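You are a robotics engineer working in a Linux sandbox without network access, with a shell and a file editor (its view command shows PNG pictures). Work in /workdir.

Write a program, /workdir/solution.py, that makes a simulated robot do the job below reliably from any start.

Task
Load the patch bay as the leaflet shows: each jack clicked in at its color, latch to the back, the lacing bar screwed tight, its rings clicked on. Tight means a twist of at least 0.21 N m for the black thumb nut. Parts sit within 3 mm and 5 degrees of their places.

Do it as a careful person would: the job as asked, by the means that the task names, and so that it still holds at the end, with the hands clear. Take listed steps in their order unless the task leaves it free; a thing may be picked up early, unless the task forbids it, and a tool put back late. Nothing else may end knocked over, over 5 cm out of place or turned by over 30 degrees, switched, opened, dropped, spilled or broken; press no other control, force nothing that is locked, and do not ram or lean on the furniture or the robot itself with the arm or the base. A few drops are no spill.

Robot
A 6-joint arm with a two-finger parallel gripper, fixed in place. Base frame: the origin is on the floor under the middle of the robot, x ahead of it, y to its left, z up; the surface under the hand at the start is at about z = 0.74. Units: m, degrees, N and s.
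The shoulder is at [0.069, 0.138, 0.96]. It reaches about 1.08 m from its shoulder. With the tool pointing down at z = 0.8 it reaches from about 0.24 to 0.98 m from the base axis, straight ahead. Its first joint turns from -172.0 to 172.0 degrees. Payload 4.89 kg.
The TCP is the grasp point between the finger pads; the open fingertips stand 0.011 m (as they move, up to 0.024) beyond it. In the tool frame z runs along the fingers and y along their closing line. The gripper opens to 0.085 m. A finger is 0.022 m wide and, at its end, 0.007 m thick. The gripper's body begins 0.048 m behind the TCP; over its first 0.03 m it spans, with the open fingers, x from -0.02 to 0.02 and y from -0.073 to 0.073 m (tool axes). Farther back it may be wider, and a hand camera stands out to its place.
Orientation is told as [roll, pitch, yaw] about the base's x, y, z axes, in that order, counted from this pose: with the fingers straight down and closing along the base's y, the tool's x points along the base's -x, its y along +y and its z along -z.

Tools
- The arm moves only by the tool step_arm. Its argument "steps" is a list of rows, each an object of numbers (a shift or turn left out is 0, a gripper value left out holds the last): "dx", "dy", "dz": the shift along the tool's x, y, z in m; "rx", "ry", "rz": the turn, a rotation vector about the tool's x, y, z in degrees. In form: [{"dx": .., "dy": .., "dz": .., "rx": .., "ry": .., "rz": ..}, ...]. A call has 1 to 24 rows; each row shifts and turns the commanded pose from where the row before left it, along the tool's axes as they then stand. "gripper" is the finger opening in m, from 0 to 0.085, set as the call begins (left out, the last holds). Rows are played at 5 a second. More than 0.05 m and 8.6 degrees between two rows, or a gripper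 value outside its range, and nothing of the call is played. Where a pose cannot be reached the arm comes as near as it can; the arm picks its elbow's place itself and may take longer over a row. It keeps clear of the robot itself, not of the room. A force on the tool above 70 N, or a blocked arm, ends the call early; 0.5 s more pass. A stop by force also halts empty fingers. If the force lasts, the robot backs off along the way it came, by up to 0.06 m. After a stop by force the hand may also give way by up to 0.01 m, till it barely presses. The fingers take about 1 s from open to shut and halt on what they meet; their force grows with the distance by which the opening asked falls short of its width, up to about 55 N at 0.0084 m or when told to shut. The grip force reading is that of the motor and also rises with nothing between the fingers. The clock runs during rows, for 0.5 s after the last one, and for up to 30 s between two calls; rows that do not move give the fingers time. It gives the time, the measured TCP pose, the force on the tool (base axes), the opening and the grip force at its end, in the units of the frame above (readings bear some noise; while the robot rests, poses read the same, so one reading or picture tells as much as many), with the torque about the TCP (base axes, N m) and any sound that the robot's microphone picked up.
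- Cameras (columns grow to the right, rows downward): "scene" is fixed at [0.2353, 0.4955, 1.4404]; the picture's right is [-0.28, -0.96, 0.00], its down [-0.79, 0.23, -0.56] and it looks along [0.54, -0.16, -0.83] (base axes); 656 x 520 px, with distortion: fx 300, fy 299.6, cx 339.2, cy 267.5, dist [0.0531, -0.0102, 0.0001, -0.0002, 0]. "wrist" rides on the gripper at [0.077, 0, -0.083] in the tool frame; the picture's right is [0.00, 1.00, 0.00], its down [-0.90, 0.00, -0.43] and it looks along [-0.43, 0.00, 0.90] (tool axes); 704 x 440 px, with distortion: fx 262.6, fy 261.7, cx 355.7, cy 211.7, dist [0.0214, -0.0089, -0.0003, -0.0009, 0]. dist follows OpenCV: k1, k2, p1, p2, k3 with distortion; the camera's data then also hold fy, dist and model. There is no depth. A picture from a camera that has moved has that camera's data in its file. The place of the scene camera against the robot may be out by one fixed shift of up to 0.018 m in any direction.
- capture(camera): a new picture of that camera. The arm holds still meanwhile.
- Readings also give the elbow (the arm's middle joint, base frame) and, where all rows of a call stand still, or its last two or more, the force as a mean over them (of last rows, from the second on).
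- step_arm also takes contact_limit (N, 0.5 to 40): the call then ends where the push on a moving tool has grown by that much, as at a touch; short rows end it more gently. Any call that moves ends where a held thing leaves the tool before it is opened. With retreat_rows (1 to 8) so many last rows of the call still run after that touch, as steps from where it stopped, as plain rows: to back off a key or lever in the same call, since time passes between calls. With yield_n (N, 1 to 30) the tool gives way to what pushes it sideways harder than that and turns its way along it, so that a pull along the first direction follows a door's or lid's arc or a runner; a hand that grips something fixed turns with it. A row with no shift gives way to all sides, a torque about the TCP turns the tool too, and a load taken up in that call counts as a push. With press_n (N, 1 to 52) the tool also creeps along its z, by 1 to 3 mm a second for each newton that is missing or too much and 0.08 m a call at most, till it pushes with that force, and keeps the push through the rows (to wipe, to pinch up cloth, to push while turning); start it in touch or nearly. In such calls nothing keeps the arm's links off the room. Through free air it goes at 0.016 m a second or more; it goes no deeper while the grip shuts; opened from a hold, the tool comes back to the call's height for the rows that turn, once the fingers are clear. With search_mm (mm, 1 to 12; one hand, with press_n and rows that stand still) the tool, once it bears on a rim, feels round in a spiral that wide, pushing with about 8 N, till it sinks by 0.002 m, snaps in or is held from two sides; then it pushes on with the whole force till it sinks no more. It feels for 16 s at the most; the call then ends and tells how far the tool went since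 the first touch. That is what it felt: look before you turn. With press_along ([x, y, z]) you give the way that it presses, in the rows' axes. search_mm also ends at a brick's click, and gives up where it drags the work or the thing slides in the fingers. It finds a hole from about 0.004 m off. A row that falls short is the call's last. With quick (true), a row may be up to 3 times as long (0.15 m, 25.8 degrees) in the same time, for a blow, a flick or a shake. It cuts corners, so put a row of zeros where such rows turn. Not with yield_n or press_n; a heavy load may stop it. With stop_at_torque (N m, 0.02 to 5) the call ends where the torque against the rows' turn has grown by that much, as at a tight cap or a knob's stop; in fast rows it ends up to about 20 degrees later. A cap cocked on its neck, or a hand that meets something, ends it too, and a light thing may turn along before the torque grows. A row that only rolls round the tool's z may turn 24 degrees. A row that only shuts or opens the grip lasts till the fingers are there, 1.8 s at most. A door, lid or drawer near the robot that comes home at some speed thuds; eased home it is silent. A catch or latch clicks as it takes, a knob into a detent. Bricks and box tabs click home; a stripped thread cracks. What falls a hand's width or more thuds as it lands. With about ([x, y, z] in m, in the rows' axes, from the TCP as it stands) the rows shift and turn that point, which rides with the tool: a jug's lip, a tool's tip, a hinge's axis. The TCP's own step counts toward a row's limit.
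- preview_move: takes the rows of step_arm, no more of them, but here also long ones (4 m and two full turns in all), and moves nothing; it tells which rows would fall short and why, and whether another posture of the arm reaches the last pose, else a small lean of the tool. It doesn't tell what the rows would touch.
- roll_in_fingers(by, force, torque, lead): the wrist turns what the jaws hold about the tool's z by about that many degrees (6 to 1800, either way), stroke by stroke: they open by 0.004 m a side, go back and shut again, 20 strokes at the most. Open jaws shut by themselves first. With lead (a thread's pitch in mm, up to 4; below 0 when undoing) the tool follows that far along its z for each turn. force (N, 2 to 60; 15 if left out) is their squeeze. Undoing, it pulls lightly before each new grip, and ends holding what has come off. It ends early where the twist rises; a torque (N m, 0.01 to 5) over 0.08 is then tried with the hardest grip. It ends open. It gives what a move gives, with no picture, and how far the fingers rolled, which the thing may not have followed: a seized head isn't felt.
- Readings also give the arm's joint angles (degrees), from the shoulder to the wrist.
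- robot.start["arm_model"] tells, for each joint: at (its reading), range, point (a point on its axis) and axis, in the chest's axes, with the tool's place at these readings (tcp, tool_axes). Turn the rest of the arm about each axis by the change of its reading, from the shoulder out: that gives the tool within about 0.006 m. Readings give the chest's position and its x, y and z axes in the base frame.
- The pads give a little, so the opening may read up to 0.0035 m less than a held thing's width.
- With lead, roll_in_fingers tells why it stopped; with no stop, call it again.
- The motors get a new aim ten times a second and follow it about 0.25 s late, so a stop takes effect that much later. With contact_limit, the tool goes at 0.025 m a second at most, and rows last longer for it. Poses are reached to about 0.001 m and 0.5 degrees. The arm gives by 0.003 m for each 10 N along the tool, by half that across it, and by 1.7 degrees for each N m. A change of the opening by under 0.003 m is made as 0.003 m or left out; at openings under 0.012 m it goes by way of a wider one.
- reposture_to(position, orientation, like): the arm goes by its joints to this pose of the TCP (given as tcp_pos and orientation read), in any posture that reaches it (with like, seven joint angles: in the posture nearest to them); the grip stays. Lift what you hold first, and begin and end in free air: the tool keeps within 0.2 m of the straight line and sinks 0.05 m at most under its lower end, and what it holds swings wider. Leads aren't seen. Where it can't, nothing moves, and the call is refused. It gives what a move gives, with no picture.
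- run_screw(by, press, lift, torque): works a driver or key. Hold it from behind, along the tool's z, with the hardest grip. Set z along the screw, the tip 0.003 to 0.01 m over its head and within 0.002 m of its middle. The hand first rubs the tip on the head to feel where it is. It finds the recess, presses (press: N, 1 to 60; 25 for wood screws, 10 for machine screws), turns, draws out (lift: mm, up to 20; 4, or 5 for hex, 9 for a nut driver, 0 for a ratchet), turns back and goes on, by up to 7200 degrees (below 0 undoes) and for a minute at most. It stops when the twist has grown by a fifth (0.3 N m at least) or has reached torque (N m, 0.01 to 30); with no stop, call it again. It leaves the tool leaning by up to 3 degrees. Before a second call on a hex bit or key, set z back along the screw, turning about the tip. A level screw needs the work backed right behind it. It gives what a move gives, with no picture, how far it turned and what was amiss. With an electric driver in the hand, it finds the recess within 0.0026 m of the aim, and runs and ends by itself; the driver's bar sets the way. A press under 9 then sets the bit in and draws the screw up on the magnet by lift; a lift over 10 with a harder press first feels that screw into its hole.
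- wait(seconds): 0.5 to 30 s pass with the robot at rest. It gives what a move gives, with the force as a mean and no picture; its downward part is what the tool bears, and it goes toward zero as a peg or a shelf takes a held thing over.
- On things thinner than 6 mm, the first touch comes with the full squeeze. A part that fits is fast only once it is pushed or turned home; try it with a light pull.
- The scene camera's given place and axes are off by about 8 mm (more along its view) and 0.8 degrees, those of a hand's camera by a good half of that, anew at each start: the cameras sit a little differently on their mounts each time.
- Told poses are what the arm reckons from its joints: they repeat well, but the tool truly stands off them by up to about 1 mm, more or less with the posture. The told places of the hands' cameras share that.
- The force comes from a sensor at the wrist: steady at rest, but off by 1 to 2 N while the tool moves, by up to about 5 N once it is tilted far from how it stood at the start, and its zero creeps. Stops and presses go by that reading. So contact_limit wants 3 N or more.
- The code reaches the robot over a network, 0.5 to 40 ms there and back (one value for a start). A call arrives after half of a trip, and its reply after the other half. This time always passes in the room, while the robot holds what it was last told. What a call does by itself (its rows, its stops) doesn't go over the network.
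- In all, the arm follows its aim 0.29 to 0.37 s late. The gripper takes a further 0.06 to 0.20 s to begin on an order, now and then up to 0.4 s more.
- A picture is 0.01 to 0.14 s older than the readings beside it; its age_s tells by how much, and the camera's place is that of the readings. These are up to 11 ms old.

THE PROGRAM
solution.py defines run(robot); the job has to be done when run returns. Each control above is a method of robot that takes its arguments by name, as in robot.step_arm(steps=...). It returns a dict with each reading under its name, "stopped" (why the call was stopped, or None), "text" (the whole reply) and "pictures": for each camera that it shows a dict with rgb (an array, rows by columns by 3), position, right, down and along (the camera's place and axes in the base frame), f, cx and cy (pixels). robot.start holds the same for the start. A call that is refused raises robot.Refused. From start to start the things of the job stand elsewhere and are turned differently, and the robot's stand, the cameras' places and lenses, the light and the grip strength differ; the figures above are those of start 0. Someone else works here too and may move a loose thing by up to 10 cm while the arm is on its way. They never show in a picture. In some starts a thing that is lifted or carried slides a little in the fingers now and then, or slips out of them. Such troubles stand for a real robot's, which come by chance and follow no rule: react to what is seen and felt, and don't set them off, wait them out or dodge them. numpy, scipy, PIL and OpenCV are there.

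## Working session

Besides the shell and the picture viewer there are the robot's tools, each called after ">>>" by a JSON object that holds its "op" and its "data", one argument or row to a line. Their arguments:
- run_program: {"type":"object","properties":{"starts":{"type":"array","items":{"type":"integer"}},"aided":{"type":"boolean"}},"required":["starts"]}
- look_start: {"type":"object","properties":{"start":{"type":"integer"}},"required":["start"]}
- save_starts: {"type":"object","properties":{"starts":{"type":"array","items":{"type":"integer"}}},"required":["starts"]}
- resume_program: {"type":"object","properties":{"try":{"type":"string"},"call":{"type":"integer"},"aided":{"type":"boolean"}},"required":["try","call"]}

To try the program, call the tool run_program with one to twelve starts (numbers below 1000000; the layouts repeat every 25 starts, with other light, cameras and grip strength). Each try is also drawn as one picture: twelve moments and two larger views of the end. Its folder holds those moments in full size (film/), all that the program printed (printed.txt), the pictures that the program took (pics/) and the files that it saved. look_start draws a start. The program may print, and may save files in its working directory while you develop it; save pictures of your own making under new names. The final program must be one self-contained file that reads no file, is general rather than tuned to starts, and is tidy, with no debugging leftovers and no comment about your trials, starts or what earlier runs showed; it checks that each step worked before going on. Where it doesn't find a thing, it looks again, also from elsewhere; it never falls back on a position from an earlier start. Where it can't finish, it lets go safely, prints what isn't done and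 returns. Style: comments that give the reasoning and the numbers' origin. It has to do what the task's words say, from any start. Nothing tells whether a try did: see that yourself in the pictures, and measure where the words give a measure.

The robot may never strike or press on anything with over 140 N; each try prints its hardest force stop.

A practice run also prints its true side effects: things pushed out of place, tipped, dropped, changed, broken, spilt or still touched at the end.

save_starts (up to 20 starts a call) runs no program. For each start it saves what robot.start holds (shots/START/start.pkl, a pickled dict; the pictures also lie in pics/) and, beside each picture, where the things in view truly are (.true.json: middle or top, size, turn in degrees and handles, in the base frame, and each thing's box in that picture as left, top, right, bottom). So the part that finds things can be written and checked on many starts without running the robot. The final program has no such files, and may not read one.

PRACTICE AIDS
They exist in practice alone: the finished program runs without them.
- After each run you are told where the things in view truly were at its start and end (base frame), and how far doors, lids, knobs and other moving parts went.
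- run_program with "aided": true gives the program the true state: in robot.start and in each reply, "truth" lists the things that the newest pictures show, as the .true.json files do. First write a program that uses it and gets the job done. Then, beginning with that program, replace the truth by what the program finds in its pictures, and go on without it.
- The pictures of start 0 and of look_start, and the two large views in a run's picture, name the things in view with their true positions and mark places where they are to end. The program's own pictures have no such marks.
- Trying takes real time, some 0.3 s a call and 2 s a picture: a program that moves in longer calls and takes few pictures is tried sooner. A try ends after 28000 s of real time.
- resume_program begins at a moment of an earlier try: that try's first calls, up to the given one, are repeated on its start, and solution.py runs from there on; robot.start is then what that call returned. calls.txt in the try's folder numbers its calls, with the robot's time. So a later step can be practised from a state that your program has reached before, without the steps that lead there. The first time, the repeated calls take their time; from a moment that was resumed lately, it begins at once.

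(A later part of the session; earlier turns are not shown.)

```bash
                    bench.loose.append(part)
                    return

    def search(self, name, near=None):
        """Looks ever more thoroughly for the parts of a kind that are not on the list."""
        bench = self.bench

        def take_in(view):
            bench.notice_bar([view]) if name == "bar" else bench.notice(view)

        def stages():
            # A shove carries a part 100 mm, and one that is dropped bounces about as far.
            if near is not None:
                if bench.off_board(near) < 100 and name != "bar":
                    yield self.search_panel(name, near)
                yield take_in(self.look_at(near, 330))
            for part in list(bench.loose):      # from afar, one kind can pass for another
                if bench.lacking(part.name) < 0 and part in bench.loose:
                    part.coarseness = math.inf
                    yield take_in(self.look_at(part.middle, 170))
            for view in self.survey(bench.panel):
                yield take_in(view)
            if name != "bar":
                yield self.search_panel(name, bench.panel.origin)
            for y, x in itertools.product((-140, 130, -10), range(-600, 601, 200)):
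                place = bench.panel @ (x, y, 0)
                if bench.inside(place) > 0 and self.arm.radius(place) < 1100:
                    yield take_in(self.look_at(place, 280))

        for _ in stages():
            if bench.lacking(name) <= 0:
                break
        note("sought", name, bench.lacking(name))

    def examine(self, part, grasp):
        """Looks closely at a part before it is taken. Gives it as it then shows, or None."""
        def found(view):
            return next((p for p in self.bench.notice(view)
                         if level_distance(p.middle, place) < 16), None)

        place, seen, pose = part.middle, None, backed(grasp.pose, 70)
        if part.astray:     # it has only just been located
            return part
        if part.name == "bar":
            seen = self.examine_bar(part)
        else:
            # From just behind the grasp it shows between the fingers, unless the camera hangs low.
            opening = round(grasp.width + 12)
            if grasp.pose[4] > -10 and self.attempt < 2 and self.planner.room([pose], opening) > 8:
                self.open(opening)
                self.travel(pose)
                seen = found(self.picture())
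            seen = seen or found(self.look_at(place, 150))
        if not seen:
            self.bench.loose = [p for p in self.bench.loose if p is not part]
            self.bench.mirages += [place] * (self.bench.inside(place) < 10)
            self.missed = part
        return seen

    def examine_bar(self, bar):
        """Sets the bar's frame from its two holes, since they have to meet the studs."""
        for distance in (210, 280, 230):
            view = self.look_at(bar.middle, distance, bar.frame.yaw + np.array([90, -90]))
            score, rough = spot_bar(view, bar.frame, 120, range(-15, 16))
            holes = [dark_dot(view, rough @ Frame(origin=(x, 0, BAR.high[2])), 3.7, 6)
                     for x in STUDS]
            if all(hole is not None for hole in holes) \
                    and abs(level_distance(*holes) - np.ptp(STUDS)) < 3:
                bar.frame = Frame(turn(UP, bearing(holes[1] - holes[0])),
                                  np.mean(holes, axis=0) - BAR.high[2] * UP)
                return bar
            if score > BAR_SCORE:
                bar.frame = rough
        return None

    def check_grip(self):
        """Fits the held jack in a picture, which tells which end is up and where its latch is."""
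        view, held = self.picture(), self.held
        outline = Outline(view, held.name, view.tool @ held.middle, view.clear, doubt=1)
        # The latch holds the jack's body 3 mm off one pad, and that gap shows plainly.
        ways = [held.frame, *(held.frame.turned(axis, 180, held.middle) for axis in (UP, X, Y))]
        costs = [outline.cost(outline.refine(view.tool @ way, view.tool.axes.T[:1], ()))
                 for way in ways]
        note("grip", held.name, np.round(costs))
        held.frame = ways[np.argmin(np.multiply(costs, (1, 1.1, 1.3, 1.3)))]    # the first is likeliest

    # Moving and handling

    def travel(self, pose):
        self.arm.move(*self.planner.route(pose, self.held), settle=2)

    def open(self, opening):
        if abs(self.arm.width - opening) > 2.5:     # the gripper makes no smaller changes
            self.arm.grip(opening)

    def over(self, pose):
        """How high the hand stands over a pose."""
        return self.arm.measured.origin[2] - pose[2]

    def pick(self, part, grasp):
        arm = self.arm
        self.open(grasp.opening)
        self.travel(backed(grasp.pose, APPROACH))
        blocked = arm.feel(grasp.pose, 8)
        # The pads centre the part and square it; the other ways it stays where it lay.
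        lag = (arm.measured.inverse() @ grasp.pose[:3]) * (1, 0, 1)
        width = 0 if blocked else arm.grip(0)
        note("pick", part.name, grasp.purpose, grasp.pose.round(1), grasp.opening, "width", round(width, 1), lag.round(1))
        self.bench.loose.remove(part)
        # The pads give a little, and the nut's flutes differ by 2 mm.
        if width > 10 if part.astray else abs(width - grasp.width) < 2.2:
            self.held = Part(part.name, grasp.held.frame.moved(lag), astray=part.astray)
            return
        self.open(grasp.opening)
        arm.move(backed(arm.pose, APPROACH), step=15)
        self.planner.failed.append(grasp.pose)
        if part.astray:
            self.missed = part
        else:
            self.bench.loose.append(Part(part.name, part.frame))    # to be looked at afresh
        raise Trouble("the fingers met something on their way" if blocked else
                      f"the grip is {width:.1f} mm wide, not {grasp.width:.1f}")

    def let_go(self, play):
        """Opens by so much to each side, and draws back along the fingers."""
        self.arm.grip(self.arm.width + 2 * play)
        self.held = None
        self.arm.move(backed(self.arm.pose, APPROACH), step=15, settle=0)

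    def put(self, pose):
        """Sets the held part down on the table, feeling for anything that has been moved there."""
        held = self.held
        self.travel(shifted(pose, 30 * UP))
        self.arm.move(shifted(pose, -12 * UP), step=5, contact_limit=4)
        gap, frame = self.over(pose), self.arm.measured @ held.frame
        note("put", pose.round(1), round(gap, 1))
        if gap > 14 + 8 * held.astray:      # the lowest part is 15 mm high
            raise Trouble("something is in the way of putting a part down")
        # A part that has slid in the fingers touches early, and may have turned as well.
        frame = resting(held.shape, frame.axes, frame @ held.shape.middle, self.bench.floor)
        self.bench.loose.append(Part(held.name, frame, placed=abs(gap) < 2.5 and not held.astray))
        if held.astray:     # it will settle in a way of its own
            rest = resting(held.shape, held.shape.rests[0], frame.origin, self.bench.floor)
            self.bench.loose[-1].frame = rest
        self.let_go(6)

    def put_back(self):
        """Looks at the table, and sets the held part down on a free spot."""
        arm, bench = self.arm, self.bench
        self.travel(np.r_[arm.pose[:2], max(arm.pose[2], bench.floor + 170), arm.pose[3:]])
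        view = self.picture()
        view.clear &= ~view.covered([view.tool @ self.held.points], margin=25)
        bench.notice(view)
        grasp = Grasp("shift", arm.pose, arm.width, self.held, arm.pose[4])
        pose = self.planner.free_spot(grasp, bench.panel)
        if pose is None:
            raise Trouble("there is no free spot to put a part down")
        self.put(pose)

    def choose(self, name, goal):
        """The part to take next for a kind, and its grasp: one of that kind, or one in the way."""
        bench, plan = self.bench, self.planner.plan
        if self.missed and bench.lacking(self.missed.name) > 0:
            self.search(self.missed.name, np.r_[self.missed.middle[:2], bench.floor])
        self.missed = None
        if not any(part.name == name for part in bench.loose):
            self.search(name)
        # What has fallen on the panel comes first, and what may be a table leg comes last.
        parts = sorted((part for part in bench.loose if part.name == name or part.astray),
                       key=lambda part: (not part.astray, bench.inside(part.middle) < 10,
                                         level_distance(part.middle, self.arm.pose)))
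        if not parts:
            raise Missing("no such part shows anywhere")
        for need, part in itertools.product((3, 1), parts[:1] if parts[0].astray else parts):
            if grasp := plan(part, goal, need):
                return part, grasp
        near = sorted(bench.loose, key=lambda part: level_distance(part.middle, parts[0].middle))
        for part in near[1:4]:
            if level_distance(part.middle, parts[0].middle) < 120 \
                    and (grasp := plan(part, goal, 1, ("shift",))):
                return part, grasp
        bench.loose.remove(parts[0])
        self.missed = parts[0]
        raise Trouble("there is no room to take the part")

    def fetch(self, name, goal):
        """Gets a part into the grip that it is fitted in, and gives the pose that fits it."""
        plan = self.planner.plan
        for _ in range(8):
            part, grasp = self.choose(name, goal)
            purposes = ("fit", "stand", "shift") if part.name == name else ("shift",)
            part = self.examine(part, grasp)
            if part is None or part.name != grasp.held.name:
                continue
            grasp = plan(part, goal, 3, purposes) or plan(part, goal, 1, purposes)
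            if grasp is None:
                continue
            self.pick(part, grasp)
            if grasp.purpose != "fit":
                self.put(grasp.end)
                continue
            self.arm.move(shifted(self.arm.pose, 40 * UP), step=20)
            if name in JACK_ORDER:
                self.check_grip()
            if (pose := self.planner.fitting(self.held, goal, grasp.pose[3])) is not None:
                return pose
            self.put_back()
        raise Trouble("the part could not be brought into the right grip")

    # Fitting

    def lower(self, pose, entry):
        """Feels down from above where the part would first touch; gives the height that is left."""
        self.travel(shifted(pose, (entry + 15) * UP))      # it may have slid down in the fingers
        hover(self)
        self.arm.feel(shifted(pose, -3 * UP), 4)
        note("touch", round(self.over(pose), 1), (self.bench.panel.inverse() @ self.arm.measured.origin).round(1))
        return self.over(pose)

    def holds_fast(self):
        """Takes off the push, and tries the part with a light pull."""
        self.arm.press(2, rows=5)
        return self.arm.feel(shifted(self.arm.pose, 6 * UP), 4)

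    def click_in(self, name, goal, entry):
        """Feels a jack into its port, or a ring on to the bar, and presses it home."""
        arm, pose = self.arm, self.fetch(name, goal)
        for attempt in range(4):
            if attempt == 2 and name in JACK_ORDER:
                # A port is keyed, so the latch may be on the other side after all.
                self.held.frame = self.held.frame.turned(UP, 180, self.held.middle)
                if (pose := self.planner.fitting(self.held, goal, pose[3])) is None:
                    break
            if self.lower(pose, entry) > entry + 4:
                raise Trouble("the part meets something above its place")
            clicked = arm.press(25, search_mm=3)
            note("search", clicked, round(self.over(pose), 1), (self.bench.panel.inverse() @ self.arm.measured.origin).round(1))
            for force in (38, 50):      # push fits need up to 45 N; that is safe once it has entered
                if not clicked and self.over(pose) < entry - 2.5:
                    clicked = arm.press(force, rows=5)
                    note("press", force, clicked, round(self.over(pose), 1))
            arm.press(2, rows=5)
            if self.over(pose) < entry - 3 if clicked else self.over(pose) < 2 and self.holds_fast():
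                return self.let_go(3.5)
            arm.move(np.r_[arm.pose[:2], pose[2] + entry + 8, arm.pose[3:]], step=5)
        raise Trouble("the part did not click in")

    def slide_on(self, name, goal, entry):
        """Lowers a spacer or the bar over the studs, down to its seat."""
        arm, pose = self.arm, self.fetch(name, goal)
        gap = self.lower(pose, entry)
        for _ in range(3):
            if gap > 3:
                arm.press(10, search_mm=2.5)
                arm.press(2, rows=4)
                arm.feel(np.r_[arm.pose[:2], pose[2] - 3, arm.pose[3:]], 4)
                gap = self.over(pose)
                note("slide", round(gap, 1), (self.bench.panel.inverse() @ self.arm.measured.origin).round(1))
        if gap > 3:
            raise Trouble("the part does not go down over the stud")
        self.let_go(4)

    def screw_on(self, name, goal, entry):
        """Starts a nut on its stud, runs it down in long strokes and tightens it."""
        arm, pose = self.arm, self.fetch(name, goal)
        first = np.r_[pose[:3], arm.azimuth(pose) - 10 + STROKE / 2, 0]
        self.lower(first, entry)
        arm.press(8, search_mm=2)
        # It is turned under a light push, and not let go, until the thread has caught.
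        arm.roll(STROKE, press_n=6)
        note("caught", round(self.over(pose), 1))
        if not self.holds_fast():
            raise Trouble("the nut's thread did not catch")
        self.held, height = None, THREAD
        for _ in range(12):     # it needs 7 or 8 strokes
            arm.grip(37)
            arm.roll(arm.pose[3] - first[3])
            arm.move(shifted(first, max(height, 0) * UP))
            if abs(arm.grip(0) - 27) > 3:
                raise Missing("the nut is no longer on its stud")
            jammed = arm.roll(STROKE, LEAD, stop_at_torque=0.1)
            height -= LEAD * (first[3] - arm.pose[3]) / 360
            note("stroke", jammed, round(height, 1), round(self.over(pose), 1), arm.reply["force"], arm.reply["torque"])
            if jammed and height < 2.5 and self.tighten():
                return arm.move(backed(arm.pose, APPROACH), step=15)
        raise Missing("the nut does not come tight on the bar")

    def tighten(self):
        """Twists the nut to 0.32 N m, which is 0.21 and the 0.1 by which a reading may be off."""
        arm = self.arm
        arm.grip(37)
        arm.roll(arm.pose[3] - arm.azimuth(arm.pose))
        arm.reply = self.robot.roll_in_fingers(by=90, force=30, torque=0.32, lead=LEAD)
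        arm.aim, arm.opening = arm.measured, round(arm.width)
        arm.adopt()
        note("tighten", arm.reply["stopped"], arm.reply.get("fingers rolled"), arm.width)
        return "rose to the torque" in (arm.reply["stopped"] or "")

    # The steps

    def recover(self):
        """Gets clear after a trouble; a part that is still in the hand goes back on the table."""
        arm = self.arm
        arm.adopt()
        if self.held and arm.grip(0) > 10:
            return self.put_back()
        if self.held:
            self.held, self.missed = None, Part(self.held.name, arm.measured @ self.held.frame)
        if self.bench and arm.pose[2] < self.bench.floor + 150:
            arm.move(backed(arm.pose, APPROACH), step=15, contact_limit=15)
        self.open(max(arm.width, 35))

    def persist(self, title, action, *arguments):
        """Tries a step till it has worked."""
        for self.attempt in range(8):
            try:
                if self.attempt:
                    self.recover()
                return action(*arguments)
            except (Trouble, self.robot.Refused) as trouble:
                print(f"{title}: {trouble}; trying again")
        raise Missing("it failed eight times")

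    def steps(self):
        """The leaflet's steps in order: title, method, kind, place, and how far it has to go in."""
        for name in JACK_ORDER:
            for port, x in enumerate(CELLS):
                if self.bench.colours[port] == name:
                    yield (f"{name} jack in port {port + 1}", self.click_in, name,
                           (x, PORT_Y, JACK_SEAT), PORT_RIM - JACK_SEAT)
        for name, method, seat, top, xs in (
                ("spacer", self.slide_on, PLATE_TOP, STUD_TIP, STUDS),
                ("bar", self.slide_on, BAR_SEAT, STUD_TIP, (0,)),
                ("nut", self.screw_on, BAR_TOP, STUD_TIP, STUDS),
                ("ring", self.click_in, RING_SEAT, BAR_TOP, PIPS)):
            for number, x in enumerate(xs, 1):
                yield f"{name} {number} of {len(xs)}", method, name, (x, STUD_Y, seat), top - seat

    def install(self, title, method, name, place, entry):
        goal = self.bench.panel @ Frame(origin=place)
        self.persist(title, method, name, goal, entry)
        self.bench.fitted.append(Part(name, goal))

    def withdraw(self):
        """Leaves nothing in the hand, and lifts it clear of the work."""
        arm = self.arm
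        if self.held:
            self.persist("letting go", self.recover)
        if self.bench:
            self.open(max(arm.width, 35))
            self.travel(self.planner.raised(np.r_[arm.pose[:4], 0], self.bench.floor + 250, 0))


def note(*a):
    pass


def hover(job):
    pass


def run(robot):
    job, left = Job(robot), ["finding the panel", "all of the leaflet's steps"]
    try:
        job.persist(left[0], job.get_bearings)
        steps = list(job.steps())
        left = [step[0] for step in steps]
        for step in steps:
            job.install(*step)
            left.pop(0)
        print("Done: all jacks and rings clicked in, and both nuts are tight.")
    except Missing as reason:
        print(f"Stopped at {left[0]}: {reason}. Not done: {', '.join(left)}.")
    try:
        job.withdraw()
    except (Trouble, Missing, robot.Refused) as reason:
        print(f"The hand could not be drawn clear: {reason}.")
E
python3 - <<'E'
from sub import *
swap('p5_bench.py','    def fitting(self','    def free_spot(self','''    def fitting(self, held, goal, yaw):
        """The pose that brings a held part to its goal with room, nearest to a yaw; or None."""
        if held.frame.axes[2, 2] > -0.9:        # it is not upright in a hand that points down
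            return None
        poses, opening = [], np.ptp(held.points[:, 1]) + 7
        for angle in range(0, 360, held.shape.period or 30):
            tool = goal @ Frame(turn(UP, angle)) @ held.frame.inverse()
            pose = self.arm.unwound(np.r_[tool.origin, tool.yaw, 0])
            if self.room([shifted(pose, d * UP) for d in (0, 15, 30, 60)], opening) > 1:
                poses.append(pose)
        return min(poses, key=lambda pose: abs(pose[3] - yaw), default=None)

''')
sub('p5_bench.py',('''                grasp.end = self.fitting(grasp, goal) if purpose == "fit" else self.free_spot(grasp, goal, part)
''','''                grasp.end = self.fitting(grasp.held, goal, grasp.pose[3]) if purpose == "fit" \\
                    else self.free_spot(grasp, goal, part)
'''),
('''        if score > 1.6:     # of 2 for a band that is all pale with all wood round it
''','''        if score > BAR_SCORE:
'''),
('''GOOD_MATCH = 0.6    # true parts overlap their outlines by 0.7 to 0.95
''','''GOOD_MATCH = 0.6    # true parts overlap their outlines by 0.7 to 0.95
BAR_SCORE = 1.6     # of 2 for a band that is all pale with all wood round it
'''))
sub('p4_find.py',('''    """The kind of jack that each cell of the strip asks for."""''','''    """The kind of jack that each cell asks for; None unless those are the jacks that there are."""'''),
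('''plane, (8, 7), 1).mean()))
    return names
''','''plane, (8, 7), 1).mean()))
    return names if all(names.count(name) == KINDS[name][2] for name in JACK_ORDER) else None
'''),
('''    names = strip_colours(view, panel)
    # It is the panel if the strip asks for just the jacks that there are.
    if view.shows(panel @ STRIP) and all(names.count(name) == KINDS[name][2] for name in JACK_ORDER):
        return panel
    return None
''','''    return panel if view.shows(panel @ STRIP) and strip_colours(view, panel) else None
'''),
('''while the parts need 1 mm. Gives
    the mount, the panel's frame and the pixels by which the marks typically miss.
''','''while the parts need 1 mm.
'''),
('''    return mount, panel @ strip_offset(sample(views)), np.median(np.abs(fit.fun))
''','''    if np.median(np.abs(fit.fun)) > 0.3:        # a sound fit misses by 0.1 pixels
        raise Trouble("the views of the colour strip do not agree")
    return mount, panel @ strip_offset(sample(views))
'''))
s=open('off.py').read()
s=s.replace("mount,panel,miss=calibrate(","miss=0; mount,panel=calibrate(").replace("b=Bench(panel,views);","b=Bench(panel,views,strip_colours(close[0],panel));").replace("nclose=9","nclose=10").replace("np.array(c) for k,c","np.float32(c) for k,c")
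open('off.py','w').write(s)
E
cat > devrun.py <<'E'
import pickle, time, numpy as np, traceback, os, json, resource
import main as M
np.set_printoptions(suppress=True,linewidth=200)
CFG=json.load(open('/workdir/cfg.json'))
class Rob:
    def __init__(s,r): s.r=r; s.start=r.start; s.Refused=r.Refused; s.n=0; s.last=r.start
    def __getattr__(s,k):
        f=getattr(s.r,k)
        def g(**kw):
            r=f(**kw); s.n+=1; s.last=r
            if k!='capture':
                LOG.write(f"   #{s.n} {k} {len(kw.get('steps',[]))} { {a:b for a,b in kw.items() if a!='steps'} } t={r['time']} {r['tcp_pos']} {r['orientation']} F={r['force']} w={r['width']} {r['stopped'] or ''} {r.get('heard') or ''}\n"); LOG.flush()
            return r
        return g
LOG=open('log.txt','w')
def run(robot):
    r=Rob(robot); t=time.time()
    def note(*a):
        print(f'[{r.n}]',*a,file=LOG); LOG.flush()
    M.note=note
    M.print=lambda *a:(note('!!',*a),CFG.get('quiet') or print(f'[{r.n}]',*[str(x)[:90] for x in a]))
    def picture(job):
        rep=job.robot.capture(camera='wrist'); p=rep['pictures']['wrist']
        pickle.dump((p,job.arm.measured,job.arm.width,job.held,job.bench and job.bench.loose,rep.get('truth'),job.bench and job.bench.fitted),open('V%04d.pkl'%r.n,'wb'))
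        v=M.View(p,job.arm.measured,job.arm.width,job.mount)
        if job.wood is None: job.wood=M.wood_colour([v])
        v.sort_colours(job.wood); return v
    M.Job.picture=picture
    drops={}
    def hover(job):
        d=drops.pop('now',None)
        if d is not None:      # practice only: let the part fall from a chosen place over the panel
            a=job.arm; P=job.bench.panel
            a.move(M.shifted(a.pose,(0,0,d[2]))); a.move(M.shifted(a.pose,P.axes@(d[0],d[1],0))+(0,0,0,d[3],0),settle=3)
            note('forced drop',job.held.name,(P.inverse()@a.pose[:3]).round()); a.grip(a.width+10); a.grip(0); raise M.Trouble('forced drop')
    M.hover=hover
    job=M.Job(r)
    try:
        k0=0
        if CFG.get('resume'):
            d=pickle.load(open(CFG['resume'],'rb')); k0=d['k']; r.n=d['n']
            job.mount,job.wood,job.bench=d['s'][:3]; job.arm.__dict__.update(d['arm']); job.planner=M.Planner(job.arm,job.bench)
        else: job.persist('bearings',job.get_bearings)
        b=job.bench
        note('bearings',b.panel.origin.round(1),round(b.panel.yaw,2),job.mount.origin.round(1),''.join(c[0] for c in b.colours),{k:-b.lacking(k) for k in M.KINDS if b.lacking(k)})
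        rng=np.random.default_rng(int(abs(job.mount.origin[0])*1000)+CFG.get('seed',0))
        for k,step in enumerate(job.steps()):
            if k<k0: continue
            pickle.dump(dict(k=k,n=r.n,s=(job.mount,job.wood,job.bench),arm={a:b for a,b in job.arm.__dict__.items() if a!='robot'}),open('K%02d_%d.pkl'%(k,r.n),'wb'))
            if k>=CFG.get('stop',99): break
            if str(k) in CFG.get('drop',{}): drops['now']=CFG['drop'][str(k)]
            elif k in CFG.get('random',[]): drops['now']=[rng.uniform(-30,30),rng.uniform(-35,25),rng.uniform(18,30),rng.uniform(-15,15)] if rng.random()<0.75 else [0,0,0,0]
            note('== step',k,step[2],'t',job.arm.reply['time'],'real',round(time.time()-t))
            job.install(*step)
        job.withdraw()
        print('done',r.n,round(time.time()-t),resource.getrusage(resource.RUSAGE_SELF).ru_maxrss//1024,'MB')
    except Exception: print(traceback.format_exc()[-250:]); traceback.print_exc(file=LOG); LOG.flush()
E
./build.sh; python3 -m pyflakes main.py 2>/dev/null; python3 - <<'E'
from off import *
import time,resource
for run in ('023_start1','023_start2','023_start9','023_start5'):
    t=time.time(); b,views,close,mount,wood,miss=bearings('runs/'+run)
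    for v in views+close: b.notice(v)
    print(run,b.panel.origin.round(1),{k:-b.lacking(k) for k in KINDS if b.lacking(k)},round(time.time()-t),resource.getrusage(resource.RUSAGE_SELF).ru_maxrss//1024); del views,close,b
E
```

```text
023_start1 [645.  292.  740.8] {'cream': 1, 'spacer': 1} 24 418
023_start2 [221.9 644.6 740.2] {} 22 418
023_start9 [255.9 608.8 740.4] {} 21 418
023_start5 [326.5 610.4 740.3] {'blue': 1} 22 428
```

```bash
cd /workdir; echo '{}' > cfg.json; ls; wc -l src/*.py; cat build.sh; cat devrun.py; cat solution.py; free -m; nproc
```

```text
__pycache__
ba.py
base0.py
build.sh
cal0.npy
cal0.py
cfg.json
crop.py
dev.py
devrun.py
diffs.py
geo.py
he0.npy
kin0.py
main.py
meas.py
mont.py
off.py
pics
runs
shots
show.py
solution.py
src
start0
stats.py
sub.py
t1.py
t10.py
t11.py
t12.py
t2.py
t3.py
t4.py
t5.py
t6.py
t7.py
t8.py
t9.py
v
  252 src/p1_geometry.py
  175 src/p2_arm.py
  152 src/p3_view.py
  291 src/p4_find.py
  351 src/p5_bench.py
  495 src/p6_job.py
 1716 total
#!/bin/bash
cd /workdir && cat src/p[0-9]*.py > main.py
import pickle, time, numpy as np, traceback, os, json, resource
import main as M
np.set_printoptions(suppress=True,linewidth=200)
CFG=json.load(open('/workdir/cfg.json'))
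class Rob:
    def __init__(s,r): s.r=r; s.start=r.start; s.Refused=r.Refused; s.n=0; s.last=r.start
    def __getattr__(s,k):
        f=getattr(s.r,k)
        def g(**kw):
            r=f(**kw); s.n+=1; s.last=r
            if k!='capture':
                LOG.write(f"   #{s.n} {k} {len(kw.get('steps',[]))} { {a:b for a,b in kw.items() if a!='steps'} } t={r['time']} {r['tcp_pos']} {r['orientation']} F={r['force']} w={r['width']} {r['stopped'] or ''} {r.get('heard') or ''}\n"); LOG.flush()
            return r
        return g
LOG=open('log.txt','w')
def run(robot):
    r=Rob(robot); t=time.time()
    def note(*a):
        print(f'[{r.n}]',*a,file=LOG); LOG.flush()
    M.note=note
    M.print=lambda *a:(note('!!',*a),CFG.get('quiet') or print(f'[{r.n}]',*[str(x)[:90] for x in a]))
    def picture(job):
        rep=job.robot.capture(camera='wrist'); p=rep['pictures']['wrist']
        pickle.dump((p,job.arm.measured,job.arm.width,job.held,job.bench and job.bench.loose,rep.get('truth'),job.bench and job.bench.fitted),open('V%04d.pkl'%r.n,'wb'))
        v=M.View(p,job.arm.measured,job.arm.width,job.mount)
        if job.wood is None: job.wood=M.wood_colour([v])
        v.sort_colours(job.wood); return v
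    M.Job.picture=picture
    drops={}
    def hover(job):
        d=drops.pop('now',None)
        if d is not None:      # practice only: let the part fall from a chosen place over the panel
            a=job.arm; P=job.bench.panel
            a.move(M.shifted(a.pose,(0,0,d[2]))); a.move(M.shifted(a.pose,P.axes@(d[0],d[1],0))+(0,0,0,d[3],0),settle=3)
            note('forced drop',job.held.name,(P.inverse()@a.pose[:3]).round()); a.grip(a.width+10); a.grip(0); raise M.Trouble('forced drop')
    M.hover=hover
    job=M.Job(r)
    try:
        k0=0
        if CFG.get('resume'):
            d=pickle.load(open(CFG['resume'],'rb')); k0=d['k']; r.n=d['n']
            job.mount,job.wood,job.bench=d['s'][:3]; job.arm.__dict__.update(d['arm']); job.planner=M.Planner(job.arm,job.bench)
        else: job.persist('bearings',job.get_bearings)
        b=job.bench
        note('bearings',b.panel.origin.round(1),round(b.panel.yaw,2),job.mount.origin.round(1),''.join(c[0] for c in b.colours),{k:-b.lacking(k) for k in M.KINDS if b.lacking(k)})
        rng=np.random.default_rng(int(abs(job.mount.origin[0])*1000)+CFG.get('seed',0))
        for k,step in enumerate(job.steps()):
            if k<k0: continue
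            pickle.dump(dict(k=k,n=r.n,s=(job.mount,job.wood,job.bench),arm={a:b for a,b in job.arm.__dict__.items() if a!='robot'}),open('K%02d_%d.pkl'%(k,r.n),'wb'))
            if k>=CFG.get('stop',99): break
            if str(k) in CFG.get('drop',{}): drops['now']=CFG['drop'][str(k)]
            elif k in CFG.get('random',[]): drops['now']=[rng.uniform(-30,30),rng.uniform(-35,25),rng.uniform(18,30),rng.uniform(-15,15)] if rng.random()<0.75 else [0,0,0,0]
            note('== step',k,step[2],'t',job.arm.reply['time'],'real',round(time.time()-t))
            job.install(*step)
        job.withdraw()
        print('done',r.n,round(time.time()-t),resource.getrusage(resource.RUSAGE_SELF).ru_maxrss//1024,'MB')
    except Exception: print(traceback.format_exc()[-250:]); traceback.print_exc(file=LOG); LOG.flush()
import sys; sys.path.insert(0,'/workdir')
from devrun import run
               total        used        free      shared  buff/cache   available
Mem:            3984         345        3307          13         557        3638
Swap:              0           0           0
2
```

```bash
cd /workdir; cat src/p1*.py src/p2*.py
```

```text
"""Loads the patch bay: twelve jacks, two spacers, the lacing bar, two thumb nuts, three rings.

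Outline
  1. Find the panel with the wrist camera, and calibrate that camera on the panel's colour strip.
  2. Survey the table. Parts are told apart by colour and posed by fitting their outlines.
  3. Work through the leaflet's steps in their order. A part that lies on its side is taken with
     the hand tilted, stood up on a free spot and taken again from above. It is then lowered till
     it touches, felt into place, and checked by sound, depth and a picture.

Lengths are in mm, angles in degrees and forces in N. Sizes of parts, panel and hand were measured
in rectified wrist pictures and by touching with the fingertips; no place is assumed.
"""
import itertools
import math
from dataclasses import dataclass
from functools import lru_cache

import cv2
import numpy as np
from scipy.optimize import least_squares
from scipy.spatial.transform import Rotation


# ------------------------------------------------------------------------------------ geometry

X, Y, UP = np.eye(3)


class Trouble(Exception):
    """A step did not work out; whoever catches this looks again and retries."""


class Missing(Exception):
    """A step cannot be done at all."""


def turn(axis, angle):
    return cv2.Rodrigues(np.radians(angle) * np.asarray(axis, float))[0]


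def heading(angle):
    return np.array([math.cos(math.radians(angle)), math.sin(math.radians(angle)), 0.0])


def bearing(vector):
    return math.degrees(math.atan2(vector[1], vector[0]))


def wrap(angle):
    return (angle + 180) % 360 - 180


def ramp(value, zero, one):
    return np.clip((value - zero) / (one - zero), 0, 1)


def level_distance(a, b):
    return math.hypot(a[0] - b[0], a[1] - b[1])


class Frame:
    """A rigid placement. frame @ frame chains two; frame @ points maps points out of the frame."""

    def __init__(self, axes=np.eye(3), origin=(0, 0, 0)):
        self.axes, self.origin = np.array(axes, float), np.array(origin, float)

    def __matmul__(self, other):
        if isinstance(other, Frame):
            return Frame(self.axes @ other.axes, self @ other.origin)
        return np.asarray(other, float) @ self.axes.T + self.origin

    def inverse(self):
        return Frame(self.axes.T, -self.origin @ self.axes)

    def moved(self, shift):
        return Frame(self.axes, self.origin + shift)

    def turned(self, axis, angle, about):
        rotation = turn(axis, angle)
        return Frame(rotation @ self.axes, rotation @ (self.origin - about) + about)

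    @property
    def yaw(self):
        return bearing(self.axes[:, 1]) - 90


# The hand always closes along a level line, so a pose is (x, y, z, yaw, pitch). The camera rides
# on the side opposite to the yaw's heading; a positive pitch lifts it, a negative one lowers it.

def tool_axes(yaw, pitch):
    return turn(UP, yaw) @ turn(Y, pitch) @ np.diag([-1.0, 1.0, -1.0])


def tool_frame(pose):
    return Frame(tool_axes(pose[3], pose[4]), pose[:3])


def shifted(pose, shift):
    return pose + np.r_[shift, 0, 0]


def backed(pose, distance):
    """The pose drawn back along the fingers."""
    return shifted(pose, -distance * tool_frame(pose).axes[:, 2])


def between(poses, step, angle):
    """Poses along straight legs through the given ones, at most a step or an angle apart."""
    dense = []
    for a, b in zip(poses, poses[1:]):
        legs = max(np.linalg.norm((b - a)[:3]) / step, np.linalg.norm((b - a)[3:]) / angle)
        dense.extend(np.linspace(a, b, max(1, math.ceil(legs - 1e-6)) + 1)[1:])
    return dense


def box(xs, ys, zs):
    """Corners of a box; a single number stands for that much to either side."""
    spans = [(-s, s) if np.isscalar(s) else s for s in (xs, ys, zs)]
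    return np.array(list(itertools.product(*spans)), float)


def distances(solid, points):
    """How far points lie from a box that is given as (frame, corners); below 0 inside it."""
    frame, corners = solid
    local = frame.inverse() @ points
    beyond = np.maximum(corners[0] - local, local - corners[-1])
    return np.linalg.norm(np.maximum(beyond, 0), axis=-1) + np.minimum(beyond.max(-1), 0)


def drum(radius, zs):
    return np.array([radius * heading(a) + z * UP for a in range(0, 360, 18) for z in zs])


def tube(points, radius):
    """Convex lengths of a round wire that is bent through points of the x-z plane."""
    ball = radius * np.array([turn(Y, a) @ heading(b) for a in range(0, 180, 45)
                              for b in range(0, 360, 45)])
    ends = [ball + (x, 0, z) for x, z in points]
    return [np.vstack(pair) for pair in zip(ends, ends[1:])]


# --------------------------------------------------------------------------------------- parts

@dataclass(eq=False)
class Shape:
    """A part as it stands when fitted: origin under its foot, z up, y to the panel's back."""
    pieces: list      # convex solids that make up its outline
    rests: list       # how it can lie on the table, as turns from upright; the usual ways first
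    usual: int        # how many of those are usual, the others come from falls
    period: int       # turn about z after which it looks the same; 0 for round parts
    waist: float      # height along z at which it is taken when it lies
    tip: float        # height of the fingertips when it is held upright
    brass: int = 0    # so many of the pieces, the last ones, are of brass

    def __post_init__(self):
        self.points = np.vstack(self.pieces)
        self.low, self.high = self.points.min(0), self.points.max(0)
        self.middle = (self.low + self.high) / 2
        self.corners = box(*zip(self.low, self.high))
        self.lattice = np.array(list(itertools.product(     # its box as points, to test for room
            *(np.linspace(a, b, 2 + int((b - a) / 10)) for a, b in zip(self.low, self.high)))))


UPRIGHT, INVERTED = np.eye(3), turn(X, 180)
ON_SIDE = [turn(Y, 90), turn(Y, -90)]
ON_BACK = turn(X, 90)
ON_LATCH = turn(X, -83)     # rib and latch tip bear, which leaves the jack 7 degrees off level

NOSE = [box(7.3, 8, (0, 8.5)), box(3.7, (8, 10.7), (1, 9)),
        np.vstack([box(3.7, (9.7, 10.7), (8, 8)), box(3.7, (11.7, 12.9), (18.5, 18.5))])]
TEETH = [box(xs, (y - 1.5, y + 1.5), (24, 32.5))
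         for xs in ((-8.4, -5), (5, 8.4)) for y in np.arange(-2, 3) * 4.1]
LOOP = [(-13, 18), (-13, 34), (-11, 39), (-6, 41.2), (6, 41.2), (11, 39), (13, 34), (13, 18)]

# A seated jack's foot is 8 mm below the rim of its port, so fingertips at 11 mm clear that rim.
JACK = Shape(NOSE + [box(8.4, 9.8, (8.5, 24))] + TEETH,
             ON_SIDE + [UPRIGHT, ON_BACK, ON_LATCH, INVERTED], 3, 360, waist=14, tip=11)
COUPLER = Shape(NOSE + [box(8.4, 9.8, (8.5, 25.5)), drum(6, (25.5, 28)), drum(4.5, (28, 36.5))],
                ON_SIDE + [UPRIGHT, ON_BACK, ON_LATCH], 3, 360, waist=14, tip=11, brass=2)
RING = Shape([box(17, (-12, -7.8), (0, 10)), box(17, (7.8, 12), (0, 10)), box(17, 11.8, (10, 17.5))]
             + tube(LOOP, 2.8), [ON_BACK, UPRIGHT, ON_SIDE[0]], 2, 180, waist=9.5, tip=10)
SPACER = Shape([drum(7.5, (0, 42))], [UPRIGHT, ON_BACK], 1, 0, waist=21, tip=20)
NUT = Shape([drum(13.3, (5, 17.5)), drum(6.5, (0, 5))], [UPRIGHT, INVERTED, ON_BACK], 1, 0,
            waist=8, tip=5, brass=1)
BAR = Shape([box(178, 7.5, (0, 11))], [UPRIGHT], 1, 180, waist=0, tip=2)

# name: shape, colour class, how many there are
KINDS = {
    "blue": (JACK, "blue", 4), "yellow": (JACK, "yellow", 2), "cream": (COUPLER, "pale", 2),
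    "red": (JACK, "red", 2), "green": (JACK, "green", 2), "spacer": (SPACER, "pale", 2),
    "bar": (BAR, "pale", 1), "nut": (NUT, "dark", 2), "ring": (RING, "orange", 3),
}
JACK_ORDER = ("blue", "yellow", "cream", "red", "green")    # the leaflet's steps 2 to 6


@dataclass(eq=False)
class Part:
    name: str
    frame: Frame
    coarseness: float = math.inf    # of the view that it was found in
    placed: bool = False            # the hand has put it there, so its heading is known
    astray: bool = False            # it has fallen on or against the panel, and may lie anyhow

    @property
    def shape(self):
        return KINDS[self.name][0]

    @property
    def middle(self):
        return self.frame @ self.shape.middle

    @property
    def points(self):
        return self.frame @ self.shape.points

    @property
    def solid(self):
        return self.frame, self.shape.corners

    @property
    def uprightness(self):
        """1 standing, 0 lying, -1 upside down."""
        return round(self.frame.axes[2, 2])


def resting(shape, axes, place, floor):
    """The frame of a part with these axes whose middle is over a place and which bears on floor."""
    origin = np.r_[place[:2] - (axes @ shape.middle)[:2], floor - (shape.points @ axes[2]).min()]
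    return Frame(axes, origin)


# The panel's frame: origin on the table under the middle of the colour strip, x from port 1 to
# port 12, y to the back.
PITCH = 24
CELLS = (np.arange(12) - 5.5) * PITCH
STRIP_TOP, STRIP_DEPTH = 11.9, 22
PORT_Y, PORT_RIM, JACK_SEAT = 33, 39, 31
PLATE_TOP = 32
STUDS, STUD_Y, STUD_TIP = (-168, 168), 50.1, 96
BAR_SEAT = PLATE_TOP + SPACER.high[2]
BAR_TOP = BAR_SEAT + BAR.high[2]
PIPS = (-100, 0, 100)
RING_SEAT = BAR_TOP - 9
BOARD = box(219, (-12, 88), (0, 12))
PLATE = box(201, (13, 61), (12, 38))
STRIP = box(6 * PITCH, STRIP_DEPTH / 2, (STRIP_TOP, STRIP_TOP))
CELL = box(PITCH / 2, STRIP_DEPTH / 2, (STRIP_TOP, STRIP_TOP))
STUD_BOXES = [box((x - 3, x + 3), (STUD_Y - 3, STUD_Y + 3), (PLATE_TOP, STUD_TIP)) for x in STUDS]

# The leaflet is an A3 sheet on a folded stand. Its frame lies in the middle of the lower edge.
LEAFLET_HALF = 210
LEAFLET = (Frame(turn(X, -31)), box(LEAFLET_HALF + 5, (-3, 120), (0, 310)))


# ----------------------------------------------------------------------------------------- arm

PAD_HALF = 11     # half the width of a finger


def fingertip(opening):
    """How far the fingertips stand beyond the TCP; the linkage swings them out as they shut."""
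    return float(np.interp(opening, (0, 20, 40, 60, 85), (23.1, 23.5, 21.8, 18.2, 10)))


@lru_cache(maxsize=None)
def hand_model(opening):
    """The hand as balls (x, y, z, radius) in the tool frame; the fingers as bare points."""
    tip, gap = fingertip(opening), opening / 2
    balls = []
    for side in (-1, 1):
        # Distance from the tip and thickness there: a finger thickens behind its pad.
        for back, thick in ((0, 7), (4, 7), (8, 11), (14, 12), (20, 13), (26, 14), (32, 16)):
            balls += [(x, side * (gap + y), tip - back, 0) for x in np.linspace(-11, 11, 5)
                      for y in ((0, thick / 2, thick) if back == 0 else (0, thick))]
        knuckle, elbow = np.array([gap + 14, tip - 46]), np.array([51 + opening / 8, -52])
        for y, z in np.linspace(knuckle, elbow, 4):
            balls += [(x, side * y, z, 14) for x in (-7, 7)]
        balls += [(0, side * 45, -75, 22), (-42, side * 10, -98, 22), (-42, side * 10, -118, 22),
                  (78, side * 4, -85, 17), (86, side * 4, -102, 19)]    # link, plug box, camera
    balls += [(0, 0, -84, 38), (0, 0, -115, 42), (55, 0, -115, 22), (0, 0, -150, 48),
              (0, 0, -195, 50)]
    return np.array([(x, y, z, r and r + 3) for x, y, z, r in balls])   # 3 mm for the rough fit


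class Arm:
    """Moves the hand through poses, and knows what the joints can reach."""

    def __init__(self, robot):
        self.robot, self.reply = robot, robot.start
        self.opening = 1000 * self.reply["width"]
        self.aim = self.measured      # rows count from the commanded pose, which is never told
        self.adopt()
        self.camera = self.aim.inverse() @ (1000 * np.array(self.reply["pictures"]["wrist"]["position"]))
        model = self.reply["arm_model"]
        at = 1000 * np.array(model["point"])[[0, 1, 3, 4, 5, 6]]
        across = np.array(model["axis"][1])
        tcp = 1000 * np.array(model["tcp"])
        wrist = np.r_[tcp[:2], at[4, 2]]      # the model is given with the tool pointing down

        def span(a, b):
            return np.linalg.norm(np.cross(b - a, across))

        self.shoulder = at[0] + 1000 * np.array(self.reply["chest position"])
        self.sideways = (wrist - at[0]) @ across
        self.upper, self.fore = span(at[1], at[2]), span(at[2], at[3])
        self.wrist_link, self.hand_length = span(at[3], wrist), wrist[2] - tcp[2]
        self.roll_limit = model["range"][6][1] - 4

    @property
    def measured(self):
        axes = Rotation.from_euler("xyz", self.reply["orientation"], degrees=True).as_matrix()
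        return Frame(axes @ tool_axes(0, 0), 1000 * np.array(self.reply["tcp_pos"]))

    @property
    def width(self):
        return 1000 * self.reply["width"]

    def azimuth(self, place):
        return bearing(place[:3] - self.shoulder)

    def radius(self, place):
        return level_distance(place, self.shoulder)

    def unwound(self, pose):
        """The same pose, with its yaw in the turn that the last joint can take."""
        centre = self.azimuth(pose) - 10
        return np.r_[pose[:3], centre + wrap(pose[3] - centre), pose[4]]

    def around(self, radius, azimuth, height, yaw, pitch):
        return np.r_[(self.shoulder + radius * heading(azimuth))[:2], height, yaw, pitch]

    def swing(self, a, b):
        """Poses from one to another along an arc round the shoulder, which the arm can follow."""
        ends = [np.r_[self.radius(pose), self.azimuth(pose), pose[2:]] for pose in (a, b)]
        return [self.around(*p) for p in np.linspace(*ends, 2 + int(abs(ends[0][1] - ends[1][1]) / 20))]

    def links(self, pose):
        """Balls round wrist and forearm at a pose (elbow up), or None if it is out of reach."""
        axes = tool_axes(pose[3], pose[4])
        wrist = pose[:3] - self.hand_length * axes[:, 2] - self.shoulder
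        if math.hypot(*wrist[:2]) < 2 * self.sideways:
            return None
        swing = bearing(wrist) - math.degrees(math.asin(self.sideways / math.hypot(*wrist[:2])))
        out, across = heading(swing), heading(swing + 90)
        inward = np.cross(across, axes[:, 2])
        inward /= np.linalg.norm(inward)
        roll = math.degrees(math.atan2(-inward @ axes[:, 1], inward @ axes[:, 0]))
        roll = swing - pose[3] + wrap(roll - swing + pose[3])
        joint = wrist + self.wrist_link * inward
        end = joint - self.sideways * across
        span = np.linalg.norm(end)
        bend = (span ** 2 - self.upper ** 2 - self.fore ** 2) / (2 * self.upper * self.fore)
        # The elbow stays 8 degrees short of straight, and 20 short of its folded stop.
        if not -0.8 < bend < 0.99 or abs(roll) > self.roll_limit:
            return None
        rise = math.asin(end[2] / span) + math.acos(
            (span ** 2 + self.upper ** 2 - self.fore ** 2) / (2 * span * self.upper))
        elbow = self.upper * (math.cos(rise) * out + math.sin(rise) * UP)
        centres = np.vstack([wrist, joint, (joint + end) / 2, np.linspace(end, elbow, 6)[:4]])
        return np.c_[centres + self.shoulder, np.full(len(centres), 65)]

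    def call(self, rows, **options):
        """Plays rows, and keeps the idea of the commanded pose in step with the readings."""
        self.reply = self.robot.step_arm(steps=rows, **options)
        now = self.measured
        shift = now.origin - self.aim.origin
        twist = Rotation.from_matrix(now.axes @ self.aim.axes.T).as_rotvec(degrees=True)
        # The arm sticks within about 0.7 mm and 0.4 degrees of its aim: only more than that
        # shows that the controller has moved the aim.
        stopped = self.reply["stopped"] or "press_n" in options
        shift *= 1 if np.linalg.norm(shift) > 1.5 else (0.5, 0.5, 1) if stopped else 0.25
        twist *= 1 if np.linalg.norm(twist) > 0.8 else 0.25
        self.aim = Frame(turn(twist, 1) @ self.aim.axes, self.aim.origin + shift)
        return self.reply

    def move(self, *poses, step=44, angle=7.5, settle=1, **options):
        """Goes straight through the poses. Tells whether a touch ended the move."""
        dense = between([self.pose, *poses], step, angle)
        dense += dense[-1:] * settle
        while dense:
            batch, dense, rows = dense[:24], dense[24:], []
            for frame in map(tool_frame, batch):
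                row = self.aim.inverse() @ frame
                values = np.r_[row.origin / 1000,
                               Rotation.from_matrix(row.axes).as_rotvec(degrees=True)]
                rows.append(dict(zip(("dx", "dy", "dz", "rx", "ry", "rz"), values.tolist())))
                self.aim = frame
            self.pose = batch[-1]
            stopped = self.call(rows, **options)["stopped"]
            if stopped or np.linalg.norm(self.measured.origin - self.pose[:3]) > 8:
                self.adopt()
                if stopped and ("force on the tool changed" in stopped or "torque grew" in stopped):
                    return True
                raise Trouble(f"the move ended early ({stopped or 'it fell short'})")
        return False

    def adopt(self):
        """Takes the place where the hand has ended up as the pose to go on from."""
        joints = self.reply["joint angles"]
        rough = joints[0] - joints[6]       # tells which full turn the yaw is in
        self.pose = np.r_[self.aim.origin, rough + wrap(self.aim.yaw - rough),
                          self.reply["orientation"][1]]

    def feel(self, pose, force):
        """Goes slowly to a pose, and stops at a touch of that force."""
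        return self.move(pose, step=5 if force > 4 else 2.5, contact_limit=force)

    def press(self, force, rows=3, **options):
        """Presses along the fingers where the hand stands. Tells whether a click was heard."""
        self.call([{}] * rows, press_n=force, **options)
        self.adopt()
        return any(word in str(self.reply.get("heard")) for word in ("snap", "click"))

    def roll(self, angle, lead=0, **options):
        """Turns clockwise about the fingers, sinking by a thread's lead. Tells whether it jammed."""
        count = math.ceil(abs(angle) / 20)
        row = Frame(turn(UP, angle / count), lead * angle / count / 360 * UP)
        for _ in range(count):
            self.aim = self.aim @ row
        self.call([{"rz": angle / count, "dz": row.origin[2] / 1000}] * count, **options)
        self.adopt()
        return "torque grew" in (self.reply["stopped"] or "")

    def grip(self, opening):
        self.call([{}], gripper=opening / 1000)
        self.opening = round(self.width)
        return self.width
```

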